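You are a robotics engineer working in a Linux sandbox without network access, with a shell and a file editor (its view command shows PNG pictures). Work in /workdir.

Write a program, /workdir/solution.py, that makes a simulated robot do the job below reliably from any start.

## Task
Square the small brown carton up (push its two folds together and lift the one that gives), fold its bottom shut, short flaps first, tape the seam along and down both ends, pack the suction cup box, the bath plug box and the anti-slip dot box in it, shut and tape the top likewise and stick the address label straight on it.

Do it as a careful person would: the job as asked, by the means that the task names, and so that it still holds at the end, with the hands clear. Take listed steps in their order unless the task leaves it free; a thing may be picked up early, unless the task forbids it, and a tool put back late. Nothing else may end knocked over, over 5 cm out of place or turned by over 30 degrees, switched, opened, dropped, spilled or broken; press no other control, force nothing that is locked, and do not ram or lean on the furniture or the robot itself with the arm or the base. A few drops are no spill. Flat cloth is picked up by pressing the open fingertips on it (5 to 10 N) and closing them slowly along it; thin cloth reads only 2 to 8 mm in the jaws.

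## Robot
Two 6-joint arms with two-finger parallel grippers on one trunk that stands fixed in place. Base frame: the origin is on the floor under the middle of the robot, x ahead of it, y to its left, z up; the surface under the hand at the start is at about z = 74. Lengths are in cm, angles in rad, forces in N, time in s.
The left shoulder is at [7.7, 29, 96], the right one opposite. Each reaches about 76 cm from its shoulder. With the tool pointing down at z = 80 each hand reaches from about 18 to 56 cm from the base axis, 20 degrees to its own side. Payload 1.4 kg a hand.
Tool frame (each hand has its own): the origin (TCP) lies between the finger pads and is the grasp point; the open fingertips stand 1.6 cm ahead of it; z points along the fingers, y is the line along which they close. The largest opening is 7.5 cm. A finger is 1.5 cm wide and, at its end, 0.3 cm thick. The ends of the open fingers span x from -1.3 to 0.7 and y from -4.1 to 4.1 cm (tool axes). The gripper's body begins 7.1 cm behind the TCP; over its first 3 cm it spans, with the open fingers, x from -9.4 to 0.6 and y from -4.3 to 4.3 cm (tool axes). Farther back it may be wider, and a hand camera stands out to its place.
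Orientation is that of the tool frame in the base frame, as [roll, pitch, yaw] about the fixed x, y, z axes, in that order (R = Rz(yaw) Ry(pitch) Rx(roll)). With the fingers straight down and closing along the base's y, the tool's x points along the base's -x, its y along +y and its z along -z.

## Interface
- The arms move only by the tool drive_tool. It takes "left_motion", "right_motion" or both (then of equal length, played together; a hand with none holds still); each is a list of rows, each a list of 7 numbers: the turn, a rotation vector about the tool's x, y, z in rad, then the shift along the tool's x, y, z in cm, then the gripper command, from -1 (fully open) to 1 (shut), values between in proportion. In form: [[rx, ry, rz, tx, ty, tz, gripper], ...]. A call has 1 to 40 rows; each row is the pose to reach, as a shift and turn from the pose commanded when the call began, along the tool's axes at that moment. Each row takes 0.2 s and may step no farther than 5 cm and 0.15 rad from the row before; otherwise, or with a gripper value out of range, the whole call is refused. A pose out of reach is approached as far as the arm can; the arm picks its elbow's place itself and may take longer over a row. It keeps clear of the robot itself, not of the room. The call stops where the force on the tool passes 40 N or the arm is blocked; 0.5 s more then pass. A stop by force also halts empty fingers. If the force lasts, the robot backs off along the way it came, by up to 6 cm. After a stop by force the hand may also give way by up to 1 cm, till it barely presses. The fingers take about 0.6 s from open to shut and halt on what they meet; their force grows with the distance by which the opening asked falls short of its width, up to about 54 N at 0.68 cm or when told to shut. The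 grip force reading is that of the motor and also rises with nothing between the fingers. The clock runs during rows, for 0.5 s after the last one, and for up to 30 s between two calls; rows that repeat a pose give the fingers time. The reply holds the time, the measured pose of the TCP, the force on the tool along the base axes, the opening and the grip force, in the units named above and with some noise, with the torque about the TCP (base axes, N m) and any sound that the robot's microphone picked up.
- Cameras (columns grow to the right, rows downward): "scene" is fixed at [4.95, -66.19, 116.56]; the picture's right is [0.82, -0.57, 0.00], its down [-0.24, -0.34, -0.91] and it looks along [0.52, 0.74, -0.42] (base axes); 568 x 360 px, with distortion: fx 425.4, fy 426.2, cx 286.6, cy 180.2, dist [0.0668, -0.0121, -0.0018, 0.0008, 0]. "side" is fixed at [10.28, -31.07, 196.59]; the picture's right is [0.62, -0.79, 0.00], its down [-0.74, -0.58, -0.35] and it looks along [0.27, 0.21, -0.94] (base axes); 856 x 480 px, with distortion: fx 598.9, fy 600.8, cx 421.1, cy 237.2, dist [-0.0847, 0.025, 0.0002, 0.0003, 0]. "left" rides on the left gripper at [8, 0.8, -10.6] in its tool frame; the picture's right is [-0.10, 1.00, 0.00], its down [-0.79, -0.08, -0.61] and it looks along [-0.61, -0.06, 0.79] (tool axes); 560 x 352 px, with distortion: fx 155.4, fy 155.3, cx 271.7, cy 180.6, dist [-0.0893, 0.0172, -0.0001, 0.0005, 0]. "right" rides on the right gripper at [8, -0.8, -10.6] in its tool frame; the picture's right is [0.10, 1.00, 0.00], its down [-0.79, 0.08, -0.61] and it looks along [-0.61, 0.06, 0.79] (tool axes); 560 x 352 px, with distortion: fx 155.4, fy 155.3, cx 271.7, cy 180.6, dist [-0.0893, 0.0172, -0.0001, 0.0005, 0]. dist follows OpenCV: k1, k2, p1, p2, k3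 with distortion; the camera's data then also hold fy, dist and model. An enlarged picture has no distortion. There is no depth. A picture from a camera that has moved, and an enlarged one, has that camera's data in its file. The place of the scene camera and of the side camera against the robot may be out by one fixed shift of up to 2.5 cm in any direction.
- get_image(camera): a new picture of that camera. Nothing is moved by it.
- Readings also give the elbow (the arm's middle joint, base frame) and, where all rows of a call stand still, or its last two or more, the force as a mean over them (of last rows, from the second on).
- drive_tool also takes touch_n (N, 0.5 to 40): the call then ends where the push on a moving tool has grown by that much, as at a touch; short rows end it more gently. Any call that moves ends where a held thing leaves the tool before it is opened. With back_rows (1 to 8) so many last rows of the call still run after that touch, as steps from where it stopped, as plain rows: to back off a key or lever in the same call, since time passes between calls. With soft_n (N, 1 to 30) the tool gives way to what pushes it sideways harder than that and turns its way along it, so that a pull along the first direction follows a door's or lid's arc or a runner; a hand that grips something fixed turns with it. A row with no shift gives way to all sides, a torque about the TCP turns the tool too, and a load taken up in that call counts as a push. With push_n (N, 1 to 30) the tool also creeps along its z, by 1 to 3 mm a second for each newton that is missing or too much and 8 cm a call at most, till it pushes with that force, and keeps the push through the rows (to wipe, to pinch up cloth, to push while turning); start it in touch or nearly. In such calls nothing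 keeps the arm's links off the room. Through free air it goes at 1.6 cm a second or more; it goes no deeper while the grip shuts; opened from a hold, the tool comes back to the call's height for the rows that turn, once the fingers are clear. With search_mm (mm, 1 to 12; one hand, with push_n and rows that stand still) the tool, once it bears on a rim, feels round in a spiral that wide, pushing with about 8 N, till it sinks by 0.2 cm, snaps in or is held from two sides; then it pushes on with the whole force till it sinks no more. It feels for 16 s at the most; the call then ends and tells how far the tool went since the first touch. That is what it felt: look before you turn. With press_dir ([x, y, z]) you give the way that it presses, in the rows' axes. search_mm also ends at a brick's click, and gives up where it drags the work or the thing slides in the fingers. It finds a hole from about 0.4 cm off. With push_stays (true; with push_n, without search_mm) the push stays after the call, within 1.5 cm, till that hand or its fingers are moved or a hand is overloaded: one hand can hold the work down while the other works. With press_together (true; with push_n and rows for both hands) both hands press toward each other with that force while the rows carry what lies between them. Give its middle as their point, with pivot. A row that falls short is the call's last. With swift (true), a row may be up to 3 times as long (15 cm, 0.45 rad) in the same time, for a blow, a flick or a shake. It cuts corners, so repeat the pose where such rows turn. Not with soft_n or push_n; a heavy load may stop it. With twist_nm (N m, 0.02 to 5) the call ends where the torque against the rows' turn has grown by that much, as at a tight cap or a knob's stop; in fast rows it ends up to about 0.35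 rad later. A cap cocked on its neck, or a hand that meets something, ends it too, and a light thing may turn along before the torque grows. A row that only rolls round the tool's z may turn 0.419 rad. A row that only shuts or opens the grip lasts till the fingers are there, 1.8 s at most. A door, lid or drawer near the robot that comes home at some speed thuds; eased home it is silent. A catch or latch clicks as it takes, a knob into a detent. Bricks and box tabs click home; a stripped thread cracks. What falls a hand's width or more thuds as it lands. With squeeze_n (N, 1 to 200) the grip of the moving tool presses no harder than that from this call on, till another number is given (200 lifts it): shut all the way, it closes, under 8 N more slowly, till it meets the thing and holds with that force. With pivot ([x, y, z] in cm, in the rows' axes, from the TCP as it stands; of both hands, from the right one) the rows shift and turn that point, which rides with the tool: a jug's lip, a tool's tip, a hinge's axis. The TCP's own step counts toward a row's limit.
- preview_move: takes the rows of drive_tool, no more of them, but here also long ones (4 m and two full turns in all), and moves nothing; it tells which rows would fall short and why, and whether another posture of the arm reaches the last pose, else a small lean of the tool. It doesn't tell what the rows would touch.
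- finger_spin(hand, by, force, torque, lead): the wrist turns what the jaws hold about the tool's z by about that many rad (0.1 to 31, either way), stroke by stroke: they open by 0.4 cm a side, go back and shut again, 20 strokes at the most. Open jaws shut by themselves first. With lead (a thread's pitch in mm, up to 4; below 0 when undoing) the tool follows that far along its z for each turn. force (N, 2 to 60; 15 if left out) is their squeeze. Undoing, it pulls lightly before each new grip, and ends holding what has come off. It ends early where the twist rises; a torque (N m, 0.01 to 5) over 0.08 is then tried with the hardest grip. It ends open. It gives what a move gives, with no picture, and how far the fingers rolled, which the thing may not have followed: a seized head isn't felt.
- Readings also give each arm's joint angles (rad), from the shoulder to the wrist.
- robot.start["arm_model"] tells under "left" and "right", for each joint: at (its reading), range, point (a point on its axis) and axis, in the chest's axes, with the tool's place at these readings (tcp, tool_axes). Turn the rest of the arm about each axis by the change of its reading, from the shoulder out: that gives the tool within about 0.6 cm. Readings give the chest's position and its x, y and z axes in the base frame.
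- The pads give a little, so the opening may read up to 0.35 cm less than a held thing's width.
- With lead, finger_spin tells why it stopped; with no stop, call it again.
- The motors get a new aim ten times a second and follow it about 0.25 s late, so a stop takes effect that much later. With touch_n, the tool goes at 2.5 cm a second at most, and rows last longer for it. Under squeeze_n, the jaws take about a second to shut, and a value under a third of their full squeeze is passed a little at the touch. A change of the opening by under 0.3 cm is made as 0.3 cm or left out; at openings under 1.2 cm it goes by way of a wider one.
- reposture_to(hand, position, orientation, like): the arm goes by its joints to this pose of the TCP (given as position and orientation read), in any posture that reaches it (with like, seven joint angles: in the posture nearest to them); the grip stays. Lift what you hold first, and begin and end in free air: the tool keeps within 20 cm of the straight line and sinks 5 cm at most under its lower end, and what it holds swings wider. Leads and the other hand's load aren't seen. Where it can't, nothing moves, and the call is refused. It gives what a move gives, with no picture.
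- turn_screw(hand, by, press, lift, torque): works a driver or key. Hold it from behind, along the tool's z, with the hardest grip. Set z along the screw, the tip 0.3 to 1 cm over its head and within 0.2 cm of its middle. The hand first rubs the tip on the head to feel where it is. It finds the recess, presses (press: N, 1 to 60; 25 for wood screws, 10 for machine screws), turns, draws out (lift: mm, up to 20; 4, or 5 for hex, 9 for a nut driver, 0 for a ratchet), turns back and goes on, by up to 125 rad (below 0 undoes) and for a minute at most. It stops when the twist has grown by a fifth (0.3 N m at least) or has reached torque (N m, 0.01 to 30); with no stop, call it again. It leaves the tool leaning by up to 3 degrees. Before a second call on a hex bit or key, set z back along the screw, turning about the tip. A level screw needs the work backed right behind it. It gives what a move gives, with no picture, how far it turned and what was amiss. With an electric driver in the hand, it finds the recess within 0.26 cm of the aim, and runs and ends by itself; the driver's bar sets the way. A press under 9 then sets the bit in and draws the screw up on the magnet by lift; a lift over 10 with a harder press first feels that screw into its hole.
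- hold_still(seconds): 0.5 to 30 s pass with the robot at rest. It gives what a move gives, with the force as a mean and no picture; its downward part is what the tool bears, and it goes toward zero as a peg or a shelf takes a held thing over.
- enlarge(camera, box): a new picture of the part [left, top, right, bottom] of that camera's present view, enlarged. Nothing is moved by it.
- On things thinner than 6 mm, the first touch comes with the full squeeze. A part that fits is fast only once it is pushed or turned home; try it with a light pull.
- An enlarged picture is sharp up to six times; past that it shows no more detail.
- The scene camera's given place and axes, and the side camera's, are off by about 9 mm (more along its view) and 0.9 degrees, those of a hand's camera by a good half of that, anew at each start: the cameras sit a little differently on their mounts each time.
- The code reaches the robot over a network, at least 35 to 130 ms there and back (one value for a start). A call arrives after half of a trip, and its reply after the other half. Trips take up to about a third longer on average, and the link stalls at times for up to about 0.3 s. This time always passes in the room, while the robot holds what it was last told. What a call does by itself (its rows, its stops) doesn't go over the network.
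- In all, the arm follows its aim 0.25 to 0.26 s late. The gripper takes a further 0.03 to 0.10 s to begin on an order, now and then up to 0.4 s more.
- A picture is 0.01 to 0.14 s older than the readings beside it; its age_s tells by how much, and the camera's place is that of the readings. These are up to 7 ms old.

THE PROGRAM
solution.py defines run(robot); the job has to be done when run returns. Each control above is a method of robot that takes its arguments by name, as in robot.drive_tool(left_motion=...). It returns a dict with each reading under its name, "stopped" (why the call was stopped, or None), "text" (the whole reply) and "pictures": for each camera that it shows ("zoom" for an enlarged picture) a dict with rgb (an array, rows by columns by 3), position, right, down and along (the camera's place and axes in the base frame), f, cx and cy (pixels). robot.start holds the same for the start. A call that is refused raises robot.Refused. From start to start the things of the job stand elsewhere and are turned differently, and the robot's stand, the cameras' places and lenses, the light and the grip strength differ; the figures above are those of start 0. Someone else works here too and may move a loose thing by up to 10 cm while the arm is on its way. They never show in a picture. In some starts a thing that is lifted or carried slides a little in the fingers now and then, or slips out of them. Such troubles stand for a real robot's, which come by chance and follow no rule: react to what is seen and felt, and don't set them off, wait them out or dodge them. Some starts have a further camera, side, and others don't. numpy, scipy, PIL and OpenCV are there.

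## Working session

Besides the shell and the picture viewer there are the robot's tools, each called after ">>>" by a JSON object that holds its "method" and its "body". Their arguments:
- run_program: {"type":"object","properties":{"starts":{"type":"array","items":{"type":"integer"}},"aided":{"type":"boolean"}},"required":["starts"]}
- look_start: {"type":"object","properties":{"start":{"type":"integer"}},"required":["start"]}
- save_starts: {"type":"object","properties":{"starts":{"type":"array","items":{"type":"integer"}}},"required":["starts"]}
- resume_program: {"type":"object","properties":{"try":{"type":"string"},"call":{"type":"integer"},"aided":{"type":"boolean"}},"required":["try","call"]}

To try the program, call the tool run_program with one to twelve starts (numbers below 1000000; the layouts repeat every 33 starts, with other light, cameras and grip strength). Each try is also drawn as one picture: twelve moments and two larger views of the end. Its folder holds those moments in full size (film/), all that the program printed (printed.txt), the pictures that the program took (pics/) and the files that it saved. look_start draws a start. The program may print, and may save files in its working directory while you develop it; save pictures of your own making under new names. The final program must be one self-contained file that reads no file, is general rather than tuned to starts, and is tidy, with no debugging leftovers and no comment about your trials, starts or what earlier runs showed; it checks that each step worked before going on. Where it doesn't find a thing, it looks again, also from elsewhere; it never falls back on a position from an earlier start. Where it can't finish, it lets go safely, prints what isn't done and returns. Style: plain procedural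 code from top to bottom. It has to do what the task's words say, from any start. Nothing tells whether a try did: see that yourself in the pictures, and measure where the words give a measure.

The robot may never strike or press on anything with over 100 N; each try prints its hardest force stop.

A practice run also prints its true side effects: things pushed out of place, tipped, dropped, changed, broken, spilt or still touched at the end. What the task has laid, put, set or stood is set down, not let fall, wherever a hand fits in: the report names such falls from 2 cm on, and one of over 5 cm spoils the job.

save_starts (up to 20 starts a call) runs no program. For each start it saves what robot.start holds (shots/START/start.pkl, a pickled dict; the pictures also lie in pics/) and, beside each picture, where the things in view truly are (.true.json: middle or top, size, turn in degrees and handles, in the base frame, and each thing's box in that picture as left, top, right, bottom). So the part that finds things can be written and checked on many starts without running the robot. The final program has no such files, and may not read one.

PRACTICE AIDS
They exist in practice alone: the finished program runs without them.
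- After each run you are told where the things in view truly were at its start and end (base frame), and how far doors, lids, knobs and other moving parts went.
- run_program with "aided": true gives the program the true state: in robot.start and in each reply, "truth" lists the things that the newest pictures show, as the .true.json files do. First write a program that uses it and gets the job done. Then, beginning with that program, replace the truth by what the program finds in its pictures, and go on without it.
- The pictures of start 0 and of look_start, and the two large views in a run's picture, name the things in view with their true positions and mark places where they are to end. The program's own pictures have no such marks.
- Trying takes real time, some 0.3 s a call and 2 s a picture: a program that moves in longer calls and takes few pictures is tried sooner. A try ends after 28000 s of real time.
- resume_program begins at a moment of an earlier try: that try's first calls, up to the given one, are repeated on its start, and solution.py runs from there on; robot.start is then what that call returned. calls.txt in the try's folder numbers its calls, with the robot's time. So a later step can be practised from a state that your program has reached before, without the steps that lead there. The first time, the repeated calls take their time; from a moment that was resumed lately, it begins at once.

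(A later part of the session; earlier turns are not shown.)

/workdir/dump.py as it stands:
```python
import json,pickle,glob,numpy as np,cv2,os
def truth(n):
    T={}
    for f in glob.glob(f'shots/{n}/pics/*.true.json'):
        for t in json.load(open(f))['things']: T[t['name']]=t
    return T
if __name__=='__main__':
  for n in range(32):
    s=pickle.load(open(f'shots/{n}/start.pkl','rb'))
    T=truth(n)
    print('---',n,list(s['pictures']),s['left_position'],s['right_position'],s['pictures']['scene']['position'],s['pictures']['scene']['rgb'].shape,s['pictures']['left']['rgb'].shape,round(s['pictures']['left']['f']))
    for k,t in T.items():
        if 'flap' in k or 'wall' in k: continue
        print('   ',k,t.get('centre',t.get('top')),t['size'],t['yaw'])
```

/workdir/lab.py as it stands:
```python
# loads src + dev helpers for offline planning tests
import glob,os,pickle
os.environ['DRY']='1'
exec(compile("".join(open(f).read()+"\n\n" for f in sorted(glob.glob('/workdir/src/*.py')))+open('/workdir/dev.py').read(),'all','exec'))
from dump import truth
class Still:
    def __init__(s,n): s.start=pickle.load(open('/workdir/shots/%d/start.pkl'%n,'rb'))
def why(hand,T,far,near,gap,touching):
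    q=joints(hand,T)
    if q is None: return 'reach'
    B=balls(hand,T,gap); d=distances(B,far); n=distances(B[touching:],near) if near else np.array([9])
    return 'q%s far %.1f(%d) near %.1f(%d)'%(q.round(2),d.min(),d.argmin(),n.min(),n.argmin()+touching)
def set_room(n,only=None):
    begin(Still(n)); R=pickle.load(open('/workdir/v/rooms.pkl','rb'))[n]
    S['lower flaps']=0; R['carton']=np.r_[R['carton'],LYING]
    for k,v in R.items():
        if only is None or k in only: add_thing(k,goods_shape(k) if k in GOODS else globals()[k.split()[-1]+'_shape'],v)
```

```bash
cd /workdir && sed -n 72,135p src/38_square.py; cat src/80_job.py; tail -n 22 v/plan_all.txt | cut -c1-200; ps aux | grep plan.py | head
```

```text
def lift_fold(robot):
    """Take the flat carton between its folds to where there is room, push them together and lift the right one as it gives."""
    place, here = squaring_place(), numbers_of("carton")[PLACE]
    start, F = floor_frame(here, 2), floor_frame(place, 2)
    holds = plan_squaring("lift", F)[1]
    spare, first = plan_squaring("touch", start, holds)
    log("! lifting", float(spare), first, holds)  #DEV
    if spare < -0.5:
        raise Failed("the carton's folds are out of reach")
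    clear_away(robot, [bulk(resting(here + (place - here) * t, LYING, 2), 2) for t in (0.5, 1) if np.any(place != here)]
               + [cube for t in (0, 0.25, 0.5, 0.75, 1) for cube in cubes(balls("left", on_fold(blend(start, F, t), np.add(first["left"], t * np.subtract(holds["left"], first["left"])), 13, 0, -35)))])
    travel_both(robot, {"left": on_fold(start, first["left"], 13, 5, -35), "right": on_fold(start, first["right"], -28, 5, 0)}, dict.fromkeys(HANDS, SHUT))
    confirm(robot, "carton")
    start = floor_frame(numbers_of("carton"), 2)

    def pushing(F, holds, theta, slide, force, lean, down=3):
        y, z = -LONG / 2 - WIDE * cos(theta) - slide, WIDE * sin(theta)
        _, inward, up = force * unit((0, LONG + WIDE * cos(theta), z))
        return (bearing("left", on_fold(F, holds["left"], LONG / 2 + 0.4 - slide, 0, lean), -F[:3, 1] * inward - UP * down),
                bearing("right", on_fold(F, holds["right"], y - 0.7, max(0, z - 1.2), 0), F[:3, 1] * inward - UP * (up if theta else down / 1.5)))

    def push(*keys):
        """Gives the distance between the fingertips."""
        move_both(robot, *zip(*[pushing(F, holds, *key) for key in keys]), cm=0.8)
        span = np.linalg.norm(at(S["pose"]["left"], TIP) - at(S["pose"]["right"], TIP)) + GIVE * keys[-1][2]
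        carton_state(robot, "push %s span %.2f" % (keys[-1][::2], span))  #DEV
        return span

    move_both(robot, [on_fold(start, first["left"], 12.7, -0.6, -35)], [on_fold(start, first["right"], -27.7, -0.5, 0)], cm=1.5)
    move_both(robot, *zip(*[pushing(start, first, 0, 0, force, -35) for force in (3, 6)]), cm=0.8)
    if np.any(place != here):
        between_holds = [(blend(start, F, t), {hand: np.add(first[hand], t * np.subtract(holds[hand], first[hand])) for hand in HANDS}) for t in np.linspace(0, 1, 9)]
        move_both(robot, *zip(*[pushing(*key, 0, 0, 6, -35, 0.5) for key in between_holds]), cm=1.0)
        numbers_of("carton")[PLACE] = place
        look(robot, "carton", free=())
    F = floor_frame(numbers_of("carton"), 2)
    flat = push((0, 0, 6, -35))
    push((8, 0, 11, -35))
    for force in range(14, 39, 3):
        if push((20, 0, force, -35)) < flat - 0.8:
            break
    keys = ((24, 1, 17, -35), (30, 2, 13, -35), (45, 4.4, 9, -35), (60, 7.5, 7, -38), (75, 11, 6, -42), (90, SLIDE, 5, -45), (100, SLIDE, 5, -48))
    push(*[(theta, slide, share * force / 23, lean) for theta, slide, share, lean in keys])
    wait(robot, 3)
    push((85, SLIDE, 1, -48), (70, SLIDE, 0, -48), (55, SLIDE, -1, -48), (45, SLIDE, -3, -48))
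    unopened = numbers_of("carton").copy()
    numbers_of("carton")[[0, 1, THETA]] = *at(F, (0, -SLID - WIDE / 2 * cos(47), 0))[:2], 47
    look(robot, "carton", [unopened])


def bend_over(robot):
    """Push the opened carton well past square, so that it springs back to about square."""
    theta = carton()[1]
    F = floor_frame(numbers_of("carton"), theta)
    spare, holds = plan_squaring("bend", F)
    left, right = holds["left"], holds["right"]
    log("! bend", float(spare), left, right)  #DEV

    def push(*angles):
        forces = [F[:3, 1] * np.interp(a, (50, 95, 110), (1, 2.5, 1)) - UP * np.interp(a, (50, 85, 100, 120, 150), (0, 1, 7, 6, 4)) for a in angles]
        move(robot, "right", *[bearing("right", hook(F, right, a), force, WING) for a, force in zip(angles, forces)], cm=0.9)
        carton_state(robot, "hook %d" % angles[-1])  #DEV

# ---------------------------------------------------------------- the job
# Each kind of work on the standing carton has a function that tells how much room there is to spare for it.

BEST_PLACE = vec(42, -8, 46)  # x, y and turn of a standing carton that both arms reach most easily


def short_flap_room(C, theta):
    return plan_short_flaps(C, theta)[0] + 0.3


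def closing_room(C, theta):
    spare = taping_room(C, theta)
    return spare if spare < 0 else min(spare, plan_long_flaps(C, theta)[0] + 0.3)


def packing_room(C, _):
    return plan_stowing(C)[0]


PACKING_NEEDS = [packing_room, short_flap_room, closing_room]


def work_places(needs):
    """The best few places for the standing carton, with a liking each that grows with the count of coming needs met."""
    theta, others, found = np.clip(carton()[1], 86, 110), fixtures("table"), []
    places = [vec(*place) for place in product(range(32, 57, 2), range(-22, 29, 2), range(4, 71, 6))]
    places.sort(key=lambda place: np.linalg.norm((place - BEST_PLACE) / vec(1, 1.5, 3)))
    for count in range(len(needs), 0, -1):
        fitting = []
        for place in places:
            if len(fitting) < 10 and over_table(place) > 8.5 and all(np.abs((place - known) / vec(1, 1, 3)).sum() > 3 for known, liking in fitting if liking > 2 * count - 1.4):
                C = resting(place, STANDING, theta)
                spare = min(1.0, (over_table(place) - 8) / 3, (carton_clearance(C, theta, others) - 1) / 2)
                for need in needs[:count][::-1]:
                    spare = min(spare, need(C, theta)) if spare > 0.1 else 0
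                fitting += [(place, 2 * (count - 1 + spare))] * int(spare > 0.1)
        found += fitting
    log("! places", len(found), *["%s %.1f" % f for f in sorted(found, key=lambda pair: -pair[1])[:2]])  #DEV
    return sorted(found, key=lambda pair: -pair[1])


def make_workable(robot, needs):
    """Stand the carton where the first of its coming needs is met, and if possible the others."""
    look(robot, "carton")
    for least in (0, -0.2, -0.3, -0.3):
        C, theta = carton()
        if C[2, 2] > 0.5 and over_table(C[:3, 3]) > 6 and needs[0](C, theta) > least:
            return
        carry_by_flap(robot, work_places(needs))
    raise Failed("the carton does not stand within reach")


def shut_short_flaps(robot):
    make_workable(robot, [short_flap_room, closing_room])
    fold_short_flaps(robot)


def shut_long_flaps(robot):
    make_workable(robot, [closing_room])
    fold_long_flaps(robot)


def tape(robot):
    look(robot, "carton")
    if "right" not in S["held"]:
        fetch_gun(robot)
    tape_seam(robot)


def lay_down(robot):
    """Lay the carton on its side once its bottom is taped."""
    if not S["lower flaps"]:
        S["lower flaps"], numbers_of("carton")[THETA:] = 90, (180 - carton()[1], 0, 0, 0, 0, UPSIDE_DOWN)
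    look(robot, "carton")
    if carton()[0][2, 2] < -0.5:
        topple_carton(robot, work_places(PACKING_NEEDS))
    if carton()[0][2, 2] < -0.5:
        raise Failed("the carton fell back")


def steps():
    """The job's steps: what each does, its function and that function's arguments."""
    def shutting(end):
        return [("fold the short %s flaps" % end, shut_short_flaps), ("fold the long %s flaps" % end, shut_long_flaps), ("tape the %s" % end, tape)]

    return [("find the things", survey), ("square the carton up", square_up), *shutting("bottom"), ("turn the carton over", lay_down),
            *[("pack the %s" % name, pack_box, name) for name in PACKING], *shutting("top"),
            ("put the tape gun back", return_gun), ("stick the label on", stick_label)]


def recover(robot):
    """Get the hands empty and clear after a step went wrong."""
    for hand in HANDS[::-1]:
        try:
            if hand in S["held"] and lost(hand):
                release(robot, hand, 7.5)
            if hand in S["held"]:
                set_down(robot, hand, S["held"][hand]["numbers"])
            withdraw(robot, hand)
        except (Failed, robot.Refused) as trouble:
            print("Could not clear the %s hand: %s." % (hand, trouble))
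            log("!! recover", hand, trouble)  #DEV


def carry_out(robot, todo):
    """Do the steps in turn, each with a few tries; gives those that are left."""
    for done, (title, step, *arguments) in enumerate(todo):
        begin_step(robot, title)  #DEV
        for _ in range(4):
            try:
                step(robot, *arguments)
                break
            except (Failed, robot.Refused) as trouble:
                print("Could not %s: %s." % (title, trouble))
                log("!! FAILED", title, trouble)  #DEV
                recover(robot)
        else:
            return todo[done:]
    return []
 File "all", line 1385, in squaring_place
 File "all", line 1381, in <lambda>
 File "all", line 1701, in pinch_room
 File "all", line 1676, in plan_pinch
IndexError: list index out of range
 t0 cpu 5 pinch 0 pass 0 gun 0
6 OK t623 cpu 62 pinch 2 pass 5 gun 2
7 OK t636 cpu 66 pinch 2 pass 6 gun 2
8 OK t616 cpu 41 pinch 2 pass 5 gun 2
9 STOP pack the bath plug box t369 cpu 336 pinch 2 pass 3 gun 1
 !! FAILED pack the bath plug box the bath plug box is out of reach
10 OK t615 cpu 35 pinch 2 pass 6 gun 2
11 STOP square the carton up t6 cpu 36 pinch 0 pass 0 gun 0
 !! FAILED square the carton up the carton's folds are out of reach
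12 OK t613 cpu 38 pinch 2 pass 6 gun 1
13 OK t614 cpu 37 pinch 2 pass 6 gun 2
14 OK t665 cpu 37 pinch 2 pass 7 gun 2
15 OK t617 cpu 33 pinch 2 pass 6 gun 2
16 OK t612 cpu 27 pinch 2 pass 5 gun 2
17 OK t629 cpu 38 pinch 2 pass 7 gun 2
18 OK t606 cpu 31 pinch 2 pass 6 gun 2
19 OK t611 cpu 49 pinch 2 pass 6 gun 2
agent     4302  0.0  0.0   4320  2652 ?        S    23:21   0:00 grep plan.py
```

```bash
cd /workdir && cat lab.py plan.py dry.py | cut -c1-260; head -n 28 runs/060_start99/log.txt | cut -c1-160
```

```text
# loads src + dev helpers for offline planning tests
import glob,os,pickle
os.environ['DRY']='1'
exec(compile("".join(open(f).read()+"\n\n" for f in sorted(glob.glob('/workdir/src/*.py')))+open('/workdir/dev.py').read(),'all','exec'))
from dump import truth
class Still:
    def __init__(s,n): s.start=pickle.load(open('/workdir/shots/%d/start.pkl'%n,'rb'))
def why(hand,T,far,near,gap,touching):
    q=joints(hand,T)
    if q is None: return 'reach'
    B=balls(hand,T,gap); d=distances(B,far); n=distances(B[touching:],near) if near else np.array([9])
    return 'q%s far %.1f(%d) near %.1f(%d)'%(q.round(2),d.min(),d.argmin(),n.min(),n.argmin()+touching)
def set_room(n,only=None):
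    begin(Still(n)); R=pickle.load(open('/workdir/v/rooms.pkl','rb'))[n]
    S['lower flaps']=0; R['carton']=np.r_[R['carton'],LYING]
    for k,v in R.items():
        if only is None or k in only: add_thing(k,goods_shape(k) if k in GOODS else globals()[k.split()[-1]+'_shape'],v)
# kinematic dry run of the whole job on modelled layouts: plan.py 0,1,2 [v]
exec(open('/workdir/lab.py').read())
from multiprocessing import Pool
class Mock:
    class Refused(Exception): pass
    n=0; t=0; truth={}
    def rep(s,P=None):
        o=dict(text='',stopped=None,time=s.t)
        for h in HANDS:
            A=(P or {}).get(h,S['sent'][h]); o[h+'_position']=A[:3,3]; o[h+'_orientation']=Rotation.from_matrix(A[:3,:3]).as_euler('xyz'); o[h+'_ft_force']=[0,0,0]; o[h+'_finger_gap']=max(s.width.get(h,.3),(1-S['grip'][h])*3.75)
        return o
    def drive_tool(s,**k):
        s.n+=1; P={}
        for h in HANDS:
            rows=k.get(h+'_motion')
            if rows is None: continue
            bad=0
            for r in rows:
                P[h]=S['sent'][h]@frame(Rotation.from_rotvec(r[:3]).as_matrix(),r[3:6]); bad+=joints(h,P[h],AS_READ) is None
            if bad: log('!! out of reach',h,bad)
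            n=len(rows)
        s.t+=n*.2+.6
        return s.rep(P)
    def hold_still(s,seconds): s.t+=seconds; return s.rep()
def look(*a,**k): return 0.0
def nothing(*a,**k): return None,20,{}
survey=see_grip=snap=boxes_state=carton_state=tr=gun_state=checkpoint=state=print_=nothing
def shows(*a): return np.nan
_take=take
def take(robot,hand,name,grip):
    robot.width[hand]=handling(name)[0]; _take(robot,hand,name,grip)
_release=release
def release(robot,hand,gap):
    _release(robot,hand,gap); robot.width[hand]=.3
_aof=ahead_of_friction
def ahead_of_friction(hand,path):
    w=min(-1 if q is None else min((q-JOINT_LOW).min(),(JOINT_HIGH-q).min()) for T in path for q in [joints(hand,T)])
    if w<-0.03: log('!  beyond limit',hand,'%.2f'%w,[f.name for f in traceback.extract_stack()[-5:-2]])
    return _aof(hand,path)
def one(n):
    global print
    _LOG.clear(); set_room(n); S['play']=dict.fromkeys(HANDS,0*JOINT_PLAY); S["gun's place"]=numbers_of('gun').copy(); r=Mock(); r.width={}; t0=time.time(); print=nothing
    for h in HANDS: S['aim'][h]=S['pose'][h]=S['sent'][h]=S['read'][h]=tool((30,ARM_BASE[h][1]*.7,104),-UP,(-1,0,0))
    try: left=carry_out(r,steps()); res='OK' if not left else 'STOP '+left[0][0]
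    except Exception: res='CRASH '+traceback.format_exc()[-500:]
    L=[l for l in _LOG if l.startswith('!' if len(sys.argv)>2 else ('!!','!  '))]
    L=list(dict.fromkeys(L))
    return re.sub(r'array|np\.float64| +(?= )|(?<=\[) ','','%d %s t%.0f cpu %.0f pinch %d pass %d gun %d'%(n,res,r.t,time.time()-t0,*[sum(l.startswith(k) for l in _LOG) for k in ('! pinch','! shift','! shift gun')])+''.join('\n   '+l[:200] for l in L))
if __name__=='__main__':
    N=range(32) if sys.argv[1]=='all' else [int(a) for a in sys.argv[1].split(',')]
    with Pool(2) as p:
        for o in p.imap(one,N): sys.stdout.write(o+'\n'); sys.stdout.flush()
#!/usr/bin/env python3
# kinematic dry run of the built solution.py: reports reach problems and crashes
import sys,os,pickle,glob,numpy as np
from scipy.spatial.transform import Rotation as Ro
os.environ['DRY']='1'; ns={}; exec(compile(open('/workdir/solution.py').read(),'solution.py','exec'),ns)
info=pickle.load(open('/workdir/v/last_build.pkl','rb'))
start=pickle.load(open('/workdir/shots/%d/start.pkl'%info['start'],'rb'))
from dump import truth
T=list(truth(info['start']).values())
if info['dir']:
    for r in pickle.load(open(info['dir']+'/rec.pkl','rb')):
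        if r[0]<=info['call'] and 'truth' in r[3]: T=r[3]['truth']
start['truth']=T
class R:
    class Refused(Exception): pass
    start=start; n=0; t=0
    def rep(s,P=None):
        S=ns['S']; o=dict(text='',stopped=None,pictures={},time=s.t,truth=T)
        for h in ('left','right'):
            A=(P or {}).get(h,S['sent'][h]); o[h+'_position']=A[:3,3]; o[h+'_orientation']=Ro.from_matrix(A[:3,:3]).as_euler('xyz'); o[h+'_ft_force']=[0,0,0]; o[h+'_finger_gap']=max(2.2,(1-S['grip'][h])*3.75); o[h+'_wrist_torque']=[0,0,0]
        return o
    def drive_tool(s,**k):
        s.n+=1; S=ns['S']; P={}
        for h in ('left','right'):
            rows=k.get(h+'_motion')
            if rows is None: continue
            last=np.eye(4); worst=(9,)
            for i,r in enumerate(rows):
                D=ns['frame'](Ro.from_rotvec(r[:3]).as_matrix(),r[3:6]); d,a=ns['apart'](last,D); last=D
                if d>5 or a>.15: print('drive',s.n,h,'STEP',i,d,a)
                P[h]=S['sent'][h]@D; q=ns['joints'](h,P[h],ns['AS_READ']); sl=-1 if q is None else ns['slack'](h,ns['arm_chain'](h,q)[0])
                if sl<worst[0]: worst=(sl,i,ns['joints'](h,P[h]),P[h][:3,3])
            if worst[0]<0.05: print('drive',s.n,h,'slack %.2f row %d'%worst[:2],worst[2],worst[3])
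        s.t+=len(rows or k.get('left_motion'))*.2+.5
        return s.rep(P)
    def hold_still(s,**k): return s.rep()
    def preview_move(s,**k): return s.rep()
    def get_image(s,camera): return dict(text='',truth=T,pictures={camera:start['pictures'][camera]})
    def enlarge(s,camera,box): return dict(text='',pictures={'zoom':start['pictures'][camera]})
os.makedirs('/tmp/dry',exist_ok=True); os.chdir('/tmp/dry'); ns['run'](R())
L=open('log.txt').read()
print(L[L.index('Traceback'):] if 'Traceback' in L else L[L.index('  File'):] if '  File' in L else "\n".join(l for l in L.split('\n') if l.startswith(('SLACK','real','!'))))
! ==== 0 find the things t0 ck s0 call 0
#23 see carton [ 44.5 -14.1] [  3.   2.  -0.  -0.  -0.  -0. -90.] err [-0.1  0.2] [0 0 0 0 0 0] s92 n1562 d0.25
#23 see gun [ 59.6 -46.3] [12.] err [0.  0.2] [0] s79 n806 d0.30
#23 see feeder [60.8 14.6] [12.] err [-0.   0.3] [0] s80 n815 d0.26
#23 see suction [30.1 14.5] [119.] err [-0.1  0.3] [0] s70 n263 d0.26
#23 see bath pl [47.3 17.4] [115.] err [-0.   0.3] [-1] s73 n307 d0.27
#23 see anti-sl [32.8 26.4] [164.] err [-0.   0.3] [0] s90 n268 d0.28
! ==== 1 square the carton up t43 ck s1 call 23
! places 10 [42. -8. 46.] 2.0 [ 40. -10.  46.] 2.0
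! squaring place [ 45. -14.   3.] [ 45. -11.   3.] 1.16
! lifting 1.44 {'left': (-1, 0), 'right': (-1, 0)} {'left': (-1, -10), 'right': (-1, 0)}
! shift bath plug box left spare 1.9 bonus -0.2 [ 47.  17. 116.] [ 47.  29. 180.]
#34 t81 gripped L p[47.5 17.4 76.6] e[ 0.2 -0.1  0. ] a0.4 F[-2  0  0] g5.4
  push (0, 6) span 37.29 wall 2 |   0   0   0  -0 | [ 44.7 -11.7  74.6] yaw 3 tip 90
  push (8, 11) span 37.20 wall 2 |   0   0   0  -0 | [ 44.7 -11.7  74.8] yaw 3 tip 90
  push (20, 14) span 37.06 wall 2 |   0   0   0  -0 | [ 44.7 -11.6  76.2] yaw 3 tip 90
  push (20, 17) span 37.04 wall 2 |   0   0   0  -0 | [ 44.7 -11.6  76.2] yaw 3 tip 90
  push (20, 20) span 36.77 wall 14 |  -0   0  -0  -0 | [ 44.7 -11.5  76.1] yaw 3 tip 90
  push (20, 23) span 36.75 wall 14 |  -0   0  -0  -0 | [ 44.7 -11.5  76.1] yaw 3 tip 90
  push (20, 26) span 36.75 wall 14 |  -0   0  -0  -0 | [ 44.7 -11.5  76.1] yaw 3 tip 90
  push (20, 29) span 36.73 wall 14 |  -0   0  -0  -0 | [ 44.7 -11.5  76.1] yaw 3 tip 90
   #65 drive_tool stopped in row 2 (right hand): the arm was blocked (hand on something outside); the commanded pose is now the measured one
  push (20, 32) span 38.74 wall 2 |   0  -0   0  -0 | [ 44.7 -11.7  74.6] yaw 3 tip 90
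  push (20, 35) span 7.45 wall 2 |   0  -0   0  -0 | [ 44.7 -12.4  74.6] yaw 4 tip 90
  push (100, 7.608695652173913) span 18.24 wall 2 |   0   0   0  -0 | [ 44.7 -13.2  74.6] yaw 4 tip 90
  push (45, -3) span 34.34 wall 2 |   0   0   0   ? | [ 44.7 -13.2  74.6] yaw 4 tip 90
#73 see carton [ 44.7 -12.9] [  4.   3.   1.  -1.   0.  -1. -90.] err [-0.   0.3] [ 0  1  1 -1  0  0] s90 n334 d0.06 [36, 84]
!! FAILED square the carton up the carton does not stay square
```

```bash
cd /workdir && cat src/35_survey.py src/37_hold.py
```

```text
# ---------------------------------------------------------------- finding things

TABLE_SIZE = vec(55.2, 123.6)
DRAWINGS = [(22.9, y) for y in (15, 5, -5, -15)] + [(14, y) for y in (15, 5, -5)] + [(5, y) for y in (11.3, 8.7, -8.7, -11.3)]
LOOKOUTS = (((27, 24, 104), (15, 6, -30), 0), ((31, 10, 104), (12, -14, -30), 70), ((39, 20, 104), (10, -8, -30), -70))
CAMERA, GAZE = vec(8, 0, -10.6), unit((-0.25, 0, 1))  # in the tool's frame, where the camera is and where it sees past the fingers
PLACE_SPREAD = (2, 2, 10)
MIRROR = np.diag([1.0, -1.0, 1.0, 1.0])


def top_shape(numbers):
    return [block(on_table(numbers, -0.1), (*TABLE_SIZE, 0.2), "cool grey")]


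def table_shape(numbers):
    return [block(on_table(numbers, -10), (300, 300, 20))]


def walls_shape(numbers):
    """The table stands in a corner."""
    return [block(on_table(numbers) @ frame(None, (TABLE_SIZE[0] / 2 + 11.5, 0, 0)), (20, 300, 200)),
            block(on_table(numbers) @ frame(None, (0, TABLE_SIZE[1] / 2 + 11.5, 0)), (300, 20, 200))]


def leaflet_face(numbers):
    return on_table(numbers) @ frame(turn((0, 1, 0), -61), (-9.65, 0, 0))


def leaflet_shape(numbers):
    return [block(leaflet_face(numbers) @ frame(None, (15.1, 0, -0.15)), (30.2, 42, 0.3), "white")]


def roll_shape(numbers):
    return ring(on_table(numbers, 2.4), 3.8, 5.4, 4.8, "brown") + [block(on_table(numbers, 2.4), (10, 10, 4.8))]


def paper_shape(numbers):
    return [block(on_table(numbers, 1.2), (30, 14, 2.4), "card")]


def over_table(places):
    """How far places lie within the table's edges."""
    return (TABLE_SIZE / 2 - np.abs(at(inv(on_table(numbers_of("table"))), places)[..., :2])).min(axis=-1)


def carton_outline(numbers):
    """One block round the carton, up to its lowest upper flap."""
    corners = np.array([at(T, CORNERS * half) for T, half, _ in carton_shape(numbers)])
    low, high = corners.min(axis=(0, 1)), corners.max(axis=(0, 1))
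    if abs(numbers[TILT] - STANDING) < 1:
        high[2] = max(corners[2::3, :, 2].max(axis=1).min(), corners[0, :, 2].max())
    return [block(frame(None, (low + high) / 2), high - low, "card")]


def best_fit(views, name, shape, guesses, spread=PLACE_SPREAD):
    """Fit a thing from each of some guesses, which come with a worth each, and keep the best."""
    tried, most = [], max(worth for worth, _ in guesses)
    for worth, numbers in guesses:
        if worth >= most - 0.35 * abs(most):
            add_thing(name, shape, numbers)
            fit(views, {name: spread}, (14, 9, 6, 4, 3))
            tried.append(dict(S["things"][name], worth=worth))
    S["things"][name] = max(tried, key=lambda thing: thing["worth"] / 2 + quality(thing))
    return S["things"][name]


def quality(thing):
    return thing["share"] * thing["count"] / (thing["count"] + 20)


def well_seen(name):
    thing = S["things"][name]
    return thing["share"] > 0.4 and thing["count"] > 25 and thing["doubt"][:2].max() < 0.3


def recognise(views):
    """Find all the things on the table, and with them how the cameras and the arms truly stand."""
    zero, flat = np.zeros(3), vec(0, 0, 0, 2, 0, 0, 0, 0, LYING)
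    S.update({"things": {}, "lower flaps": 0})
    flat[:3] = search(views, carton_outline(flat), (42, 0), 40, range(-90, 90, 6))[0][1]
    add_thing("carton", carton_shape, flat)
    fit(views, {"carton": (3, 3, 6, 0, 0, 0, 0, 0, 0)}, (36, 26, 18, 12, 8, 5, 4), True)
    drawings = [block(leaflet_face(zero) @ frame(None, (x, y, 0)), (5.5, 6.5, 0.1), "brown") for x, y in DRAWINGS]
    best_fit(views, "leaflet", leaflet_shape, search(views, drawings, flat, 50, range(-75, 76, 3))[:1], (1, 1, 2))
    L, yaw = on_table(numbers_of("leaflet")), numbers_of("leaflet")[2]
    best_fit(views, "table", top_shape, search(views, top_shape(zero), at(L, (-17.6, 3, 0)), 2, yaw + np.arange(-4, 5))[:1], (1, 1, 3))
    table = numbers_of("table")
    add_thing("table", table_shape, table)
    add_thing("walls", walls_shape, table)
    wanted = [("paper", paper_shape, range(0, 180, 6)), ("gun", gun_shape, range(0, 360, 6)), ("feeder", feeder_shape, range(-70, 71, 10))]
    wanted += [(name, goods_shape(name), range(0, 180, 15)) for name in GOODS] + [(name, roll_shape, [0]) for name in ("roll", "other roll")]
    for name, shape, yaws in wanted:
        best_fit(views, name, shape, search(views, shape(zero), table, 62, table[2] + np.array(yaws), room("table")))
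    spreads = {name: np.r_[PLACE_SPREAD, 0 * thing["numbers"][3:]] for name, thing in S["things"].items() if thing.get("share", 0) > 0.25}
    fit(views, spreads, (20, 14, 9, 6, 4, 3, 3), True)
    for hand in HANDS:
        set_skew(hand, skew_for(hand, *np.split(S["cameras"][hand]["numbers"][6:], [6])))


def snapshot(robot, camera):
    """A camera's view since the last move."""
    if camera not in S["views"]:
        S["views"][camera] = make_view(camera, note(robot.get_image(camera=camera))["pictures"][camera])
    return S["views"][camera]


def views_of(robot, point):
    """The views of the fixed cameras and of those on the hands that face a point."""
    return [snapshot(robot, camera) for camera in S["cameras"] if camera not in HANDS or unit(at(inv(S["pose"][camera]), point) - CAMERA) @ GAZE > 0.4]


def middle_of(name):
    """The middle of a thing and how far it reaches from there."""
    corners = np.vstack([at(T, CORNERS * half) for T, half, _ in coloured(name)])
    middle = (corners.min(axis=0) + corners.max(axis=0)) / 2
    return middle, np.linalg.norm(corners - middle, axis=1).max()


def peer(robot, hands, name, views):
    """Take the hand that suits best to where its camera sees a thing from a new side, and add that view."""
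    (middle, size), blocks, options = middle_of(name), room(), []
    known = [unit(middle - view["T"][:3, 3]) for view in views if np.linalg.norm(middle - view["T"][:3, 3]) < 24 + 1.5 * size]
    for hand, R, distance in product(hands, leanings(60), (17 + size, 22 + 1.4 * size)):
        T = frame(R, middle - R @ (CAMERA + GAZE * distance))
        if slack(hand, T) > 0.1:
            novelty = min([np.linalg.norm(R @ GAZE - way) for way in known] + [0.8])
            options.append((novelty - 0.08 * np.abs(reached(hand, T) - reached(hand, S["pose"][hand])).sum() - distance / 100, hand, T))
    for _, hand, T in sorted(options, key=lambda option: -option[0]):
        clear = spare_room(balls(hand, T, 7.5), blocks, standing(other(hand))).min() > 4
        if clear and first_hit(at(T, CAMERA), middle[None], room(name))[1][0] > np.linalg.norm(middle - at(T, CAMERA)):
            travel(robot, hand, T)
            return views.append(snapshot(robot, hand))


def survey(robot):
    """Look the table over from above, then its things from nearer by."""
    views = [make_view(camera, picture) for camera, picture in robot.start["pictures"].items()]
    for point, way, roll in LOOKOUTS:
        left = tool(point, way, (-1, 0, -1)) @ frame(turn(UP, roll))
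        right = shifted(MIRROR @ left @ MIRROR, (0, -12, 0))
        drive(robot, {hand: joint_path(hand, S["aim"][hand], T) for hand, T in zip(HANDS, (left, right))})
        views += [snapshot(robot, camera) for camera in (HANDS if roll else S["cameras"])]
    for hand in HANDS:
        seat_camera(hand, views)
    recognise(views)
    for hand, name in (("right", "gun"), ("left", "feeder"), ("left", "carton"), ("left", "bath plug box"), ("right", "carton"), ("right", "gun")):
        peer(robot, [hand], name, views)
    recognise(views)
    S["gun's place"] = numbers_of("gun").copy()
    keep_look(robot, "survey", views)  #DEV


def locate(views, name, believed, reach):
    """Find a thing in the views within reach of where it is believed to be."""
    shape, plain = S["things"][name]["shape"], np.r_[0, 0, 0, believed[3:]]
    if name == "carton":
        loose = 14 if abs(believed[TILT] - STANDING) < 1 else 4
        pattern, yaws, spread = carton_outline(plain), range(-40, 41, 8), (*PLACE_SPREAD, 1 if S["lower flaps"] else 6, *[loose] * 4, 0)
    else:
        pattern, yaws, spread = shape(plain), range(-90, 90, 15) if name in GOODS else range(-60, 61, 6), PLACE_SPREAD
    guesses = [(worth, np.r_[place, believed[3:]]) for worth, place in search(views, pattern, believed, reach, believed[2] + np.array(yaws))[:4]]
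    return best_fit(views, name, shape, guesses + [(guesses[0][0], believed)], spread)


def look(robot, name, others=(), free=HANDS):
    """See where a thing is now, if need be from elsewhere with the free hands; it may also be as other sets of numbers say."""
    before = S["things"][name]
    views = views_of(robot, middle_of(name)[0])
    for reach in (13, 13, 20, 30, 45):
        found = [locate(views, name, numbers, reach) for numbers in (before["numbers"], *others)]
        S["things"][name] = max(found, key=lambda thing: quality(thing) + 0.03 * (thing is found[0]))
        keep_look(robot, name, views, before, found)  #DEV
        if well_seen(name):
            return
        S["things"][name] = before
        if not free:
            return
        peer(robot, [hand for hand in free if hand not in S["load"]], name, views)
    raise Failed("the %s is not to be seen" % name)


def confirm(robot, name):
    """Make sure that a thing has stayed where the hands are about to take it."""
    aims, before = dict(S["aim"]), numbers_of(name)
    look(robot, name)
    if np.linalg.norm((numbers_of(name) - before)[PLACE] * vec(1, 1, middle_of(name)[1] / 60)) > 1.5:
        raise Failed("the %s was moved" % name)
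    if any(S["aim"][hand] is not aims[hand] for hand in HANDS):
        travel_both(robot, aims, S["grip"])


def shows(robot, kind, points):
    """How far the cameras that can see some points agree on their colour."""
    seen = []
    for view in views_of(robot, points.mean(axis=0)):
        colours, shown = colours_at(view, project(view, points))
        shown &= first_hit(view["T"][:3, 3], points, packed([part for name in S["things"] for part in coloured(name)]))[1] > np.linalg.norm(points - view["T"][:3, 3], axis=1) - 1
        if shown.sum() > len(points) / 3:
            seen.append(likeness(colours[shown], kind).mean())
    log("  shows", kind, np.round(seen, 2))  #DEV
    return np.mean(seen) if seen else np.nan
# ---------------------------------------------------------------- picking up and setting down
# A grip is the tool's pose in the frame of a thing's foot.


def handling(name):
    """A thing's width between the fingers, the squeeze for it, its weight and its outline as balls in the frame of its foot."""
    if name == "gun":
        return HANDLE_WIDE, 200, GUN_WEIGHT, GUN_BALLS
    long, wide, high = GOODS[name][1]
    return wide, 12, 0.4, np.array([(x * (long - high) / 2, y * (wide - high) / 2, high / 2, 0.6 * high) for x in (-1, -0.5, 0, 0.5, 1) for y in (-1, 1)])


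def outline(name, F):
    B = handling(name)[3]
    return np.column_stack([at(F, B[:, :3]), B[:, 3]])


def opening(name):
    return min(7.5, handling(name)[0] + 4)


def grip_room(hand, name, place, grip, far):
    """The room to spare for taking a thing from a place or setting it down there."""
    T = on_table(place) @ grip
    if slack(hand, T) < 0:
        return -9.0
    return min(2.0, *[margin(hand, pose, far, None, opening(name)) for pose in (shifted(T, UP), shifted(T, -T[:3, 2] * 5), shifted(T, UP * 5))])


def carrying(hand, F, force=(0, 0, 0), point=(0, 0, 0)):
    """The pose to command so that a held thing's foot stands at F and a point of it pushes with a force."""
    T, lift = F @ grip_of(hand), UP * handling(S["held"][hand]["name"])[2]
    return bearing(hand, T, force + lift, at(inv(T) @ F, point), cross(F[:3, :3] @ (CENTRE_OF_WEIGHT - point), lift) / 100)


def take(robot, hand, name, grip):
    """Pick a thing up."""
    (width, squeeze, _, _), T = handling(name), on_table(numbers_of(name)) @ grip
    make_way(robot, hand, T)
    travel(robot, hand, shifted(T, -T[:3, 2] * 5), gap_command(opening(name)))
    confirm(robot, name)
    F = on_table(numbers_of(name))
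    move(robot, hand, F @ grip @ frame(None, (0, 0, -4)))
    settle(robot, hand, F @ grip)
    set_grip(robot, hand, SHUT, 6, squeeze_n=squeeze)
    state(robot, "gripped", [hand])  #DEV
    if abs(S["gap"][hand] - width) > 0.8:
        set_grip(robot, hand, gap_command(opening(name)), squeeze_n=200)
        raise Failed("the fingers missed the %s" % name)
    grip = frame(grip[:3, :3], at(inv(F), S["pose"][hand][:3, 3]) * vec(1, 0, 1) + grip[:3, 3] * vec(0, 1, 0))
    S["held"][hand] = dict(S["things"].pop(name), name=name, grip=grip)
    S["load"][hand] = outline(name, inv(grip))
    move(robot, hand, carrying(hand, F), carrying(hand, shifted(F, UP * 4)))


def lost(hand):
    return S["gap"][hand] < handling(S["held"][hand]["name"])[0] - 1


def grip_of(hand):
    if lost(hand):
        raise Failed("the %s slipped from the fingers" % S["held"][hand]["name"])
    return S["held"][hand]["grip"]


def see_grip(robot, hand):
    """See how a held thing sits in the fingers."""
    held, load = S["held"][hand], S["load"].pop(hand)
    views = [snapshot(robot, camera) for camera in S["cameras"] if camera != other(hand)]
    views = [dict(view, hidden=arms_in(view)) for view in views]
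    S["load"][hand] = load
    T, parts = S["pose"][hand], [(inv(grip_of(hand)) @ inv(on_table(np.zeros(3))) @ P, half, kind) for P, half, kind in held["shape"](np.zeros(3))]
    best_fit(views, "in hand", lambda numbers: [(T @ nudge(numbers) @ P, half, kind) for P, half, kind in parts], [(0, np.zeros(6))], (0.7, 4, 0.7, 0.7, 0.05, 0.7))
    keep_look(robot, "in hand", views, hand)  #DEV
    seen = S["things"].pop("in hand")
    if seen["share"] > 0.4:
        held["grip"] = held["grip"] @ inv(nudge(seen["numbers"]))


def release(robot, hand, gap):
    """Open the fingers; what they held counts as lying on the table under them."""
    held = S["held"].pop(hand)
    F = S["pose"][hand] @ inv(held["grip"])
    add_thing(held["name"], held["shape"], (*F[:2, 3], yaw_of(F[:3, 0])))
    del S["load"][hand]
    set_grip(robot, hand, gap_command(gap), squeeze_n=200)


def set_down(robot, hand, place):
    make_way(robot, hand, on_table(place) @ grip_of(hand))
    travel(robot, hand, carrying(hand, on_table(place, 4)))
    move(robot, hand, carrying(hand, on_table(place, 0.5)), on_table(place) @ grip_of(hand), cm=1.2)
    release(robot, hand, opening(S["held"][hand]["name"]))
    move(robot, hand, S["aim"][hand] @ frame(None, (0, 0, -5)))


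def shift(robot, name, grips, places):
    """Move a thing to the best of some places, which come with a liking each; grips come with a hand and a liking each."""
    far, best = room(name), (-9.0,)
    places = sorted(places, key=lambda pair: -pair[1])[:400]
    for hand, grip, bonus in sorted(grips, key=lambda option: -option[2]):
        start = grip_room(hand, name, numbers_of(name), grip, far)
        for place, liking in places:
            if start > 0 and start + liking + bonus > best[0]:
                spare = min(start, grip_room(hand, name, place, grip, far))
                if spare > 0 and spare + liking + bonus > best[0]:
                    best = spare + liking + bonus, hand, grip, place
                    S["dev"] = "spare %.1f bonus %.1f" % (spare, bonus)  #DEV
    if len(best) == 1:
        raise Failed("the %s is out of reach" % name)
    _, hand, grip, place = best
    log("! shift", name, hand, S["dev"], numbers_of(name).round(), place.round())  #DEV
    take(robot, hand, name, grip)
    set_down(robot, hand, place)
    look(robot, name)


def box_grip(name, sign, along, lean, tilt):
    """Tool pose across a box."""
    height = GOODS[name][1][2] - 0.2 - abs(lean) / 90
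    return frame(turn((1, 0, 0), tilt), (sign * along, 0, height)) @ tool((0, 0, 0), (sign * sin(lean), 0, -cos(lean)), (sign, 0, 0))


def pass_box(robot, name, liking):
    """Move a box to the free place that a function likes best; where that gives nothing, the box must not lie."""
    far, places = room(name, "table"), []
    for x, y in product(range(14, 66, 3), range(-58, 60, 3)):
        for place in [vec(x, y, yaw) for yaw in range(0, 180, 30) if over_table((x, y, 0)) > 4.5]:
            worth = distances(outline(name, on_table(place)), far).min() > 2 and liking(place)
            places += [(place + (0, 0, half_turn), worth) for half_turn in (0, 180) if worth]
    keys = product(HANDS, (1, -1), (0, 15, -15, 30, -30, -45, -60), (0, 15, -15, 25, -25))
    shift(robot, name, [(hand, box_grip(name, sign, 0, lean, tilt), -abs(lean) / 60 - abs(tilt) / 12) for hand, sign, lean, tilt in keys], places)


def clear_away(robot, blocks):
    """Move the boxes out of some blocks."""
    zone = packed(blocks)

    def clearance(name, place):
        return distances(outline(name, on_table(place)), zone).min()

    def liking(name, place):
        return clearance(name, place) > 2.5 and 5 + min(clearance(name, place), 8) / 8 - np.hypot(*(place - numbers_of(name))[:2]) / 25

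    for name in sorted((name for name in GOODS if name in S["things"]), key=lambda name: -clearance(name, numbers_of(name))):
        if clearance(name, numbers_of(name)) < 1:
            look(robot, name)
            pass_box(robot, name, lambda place: liking(name, place))
```

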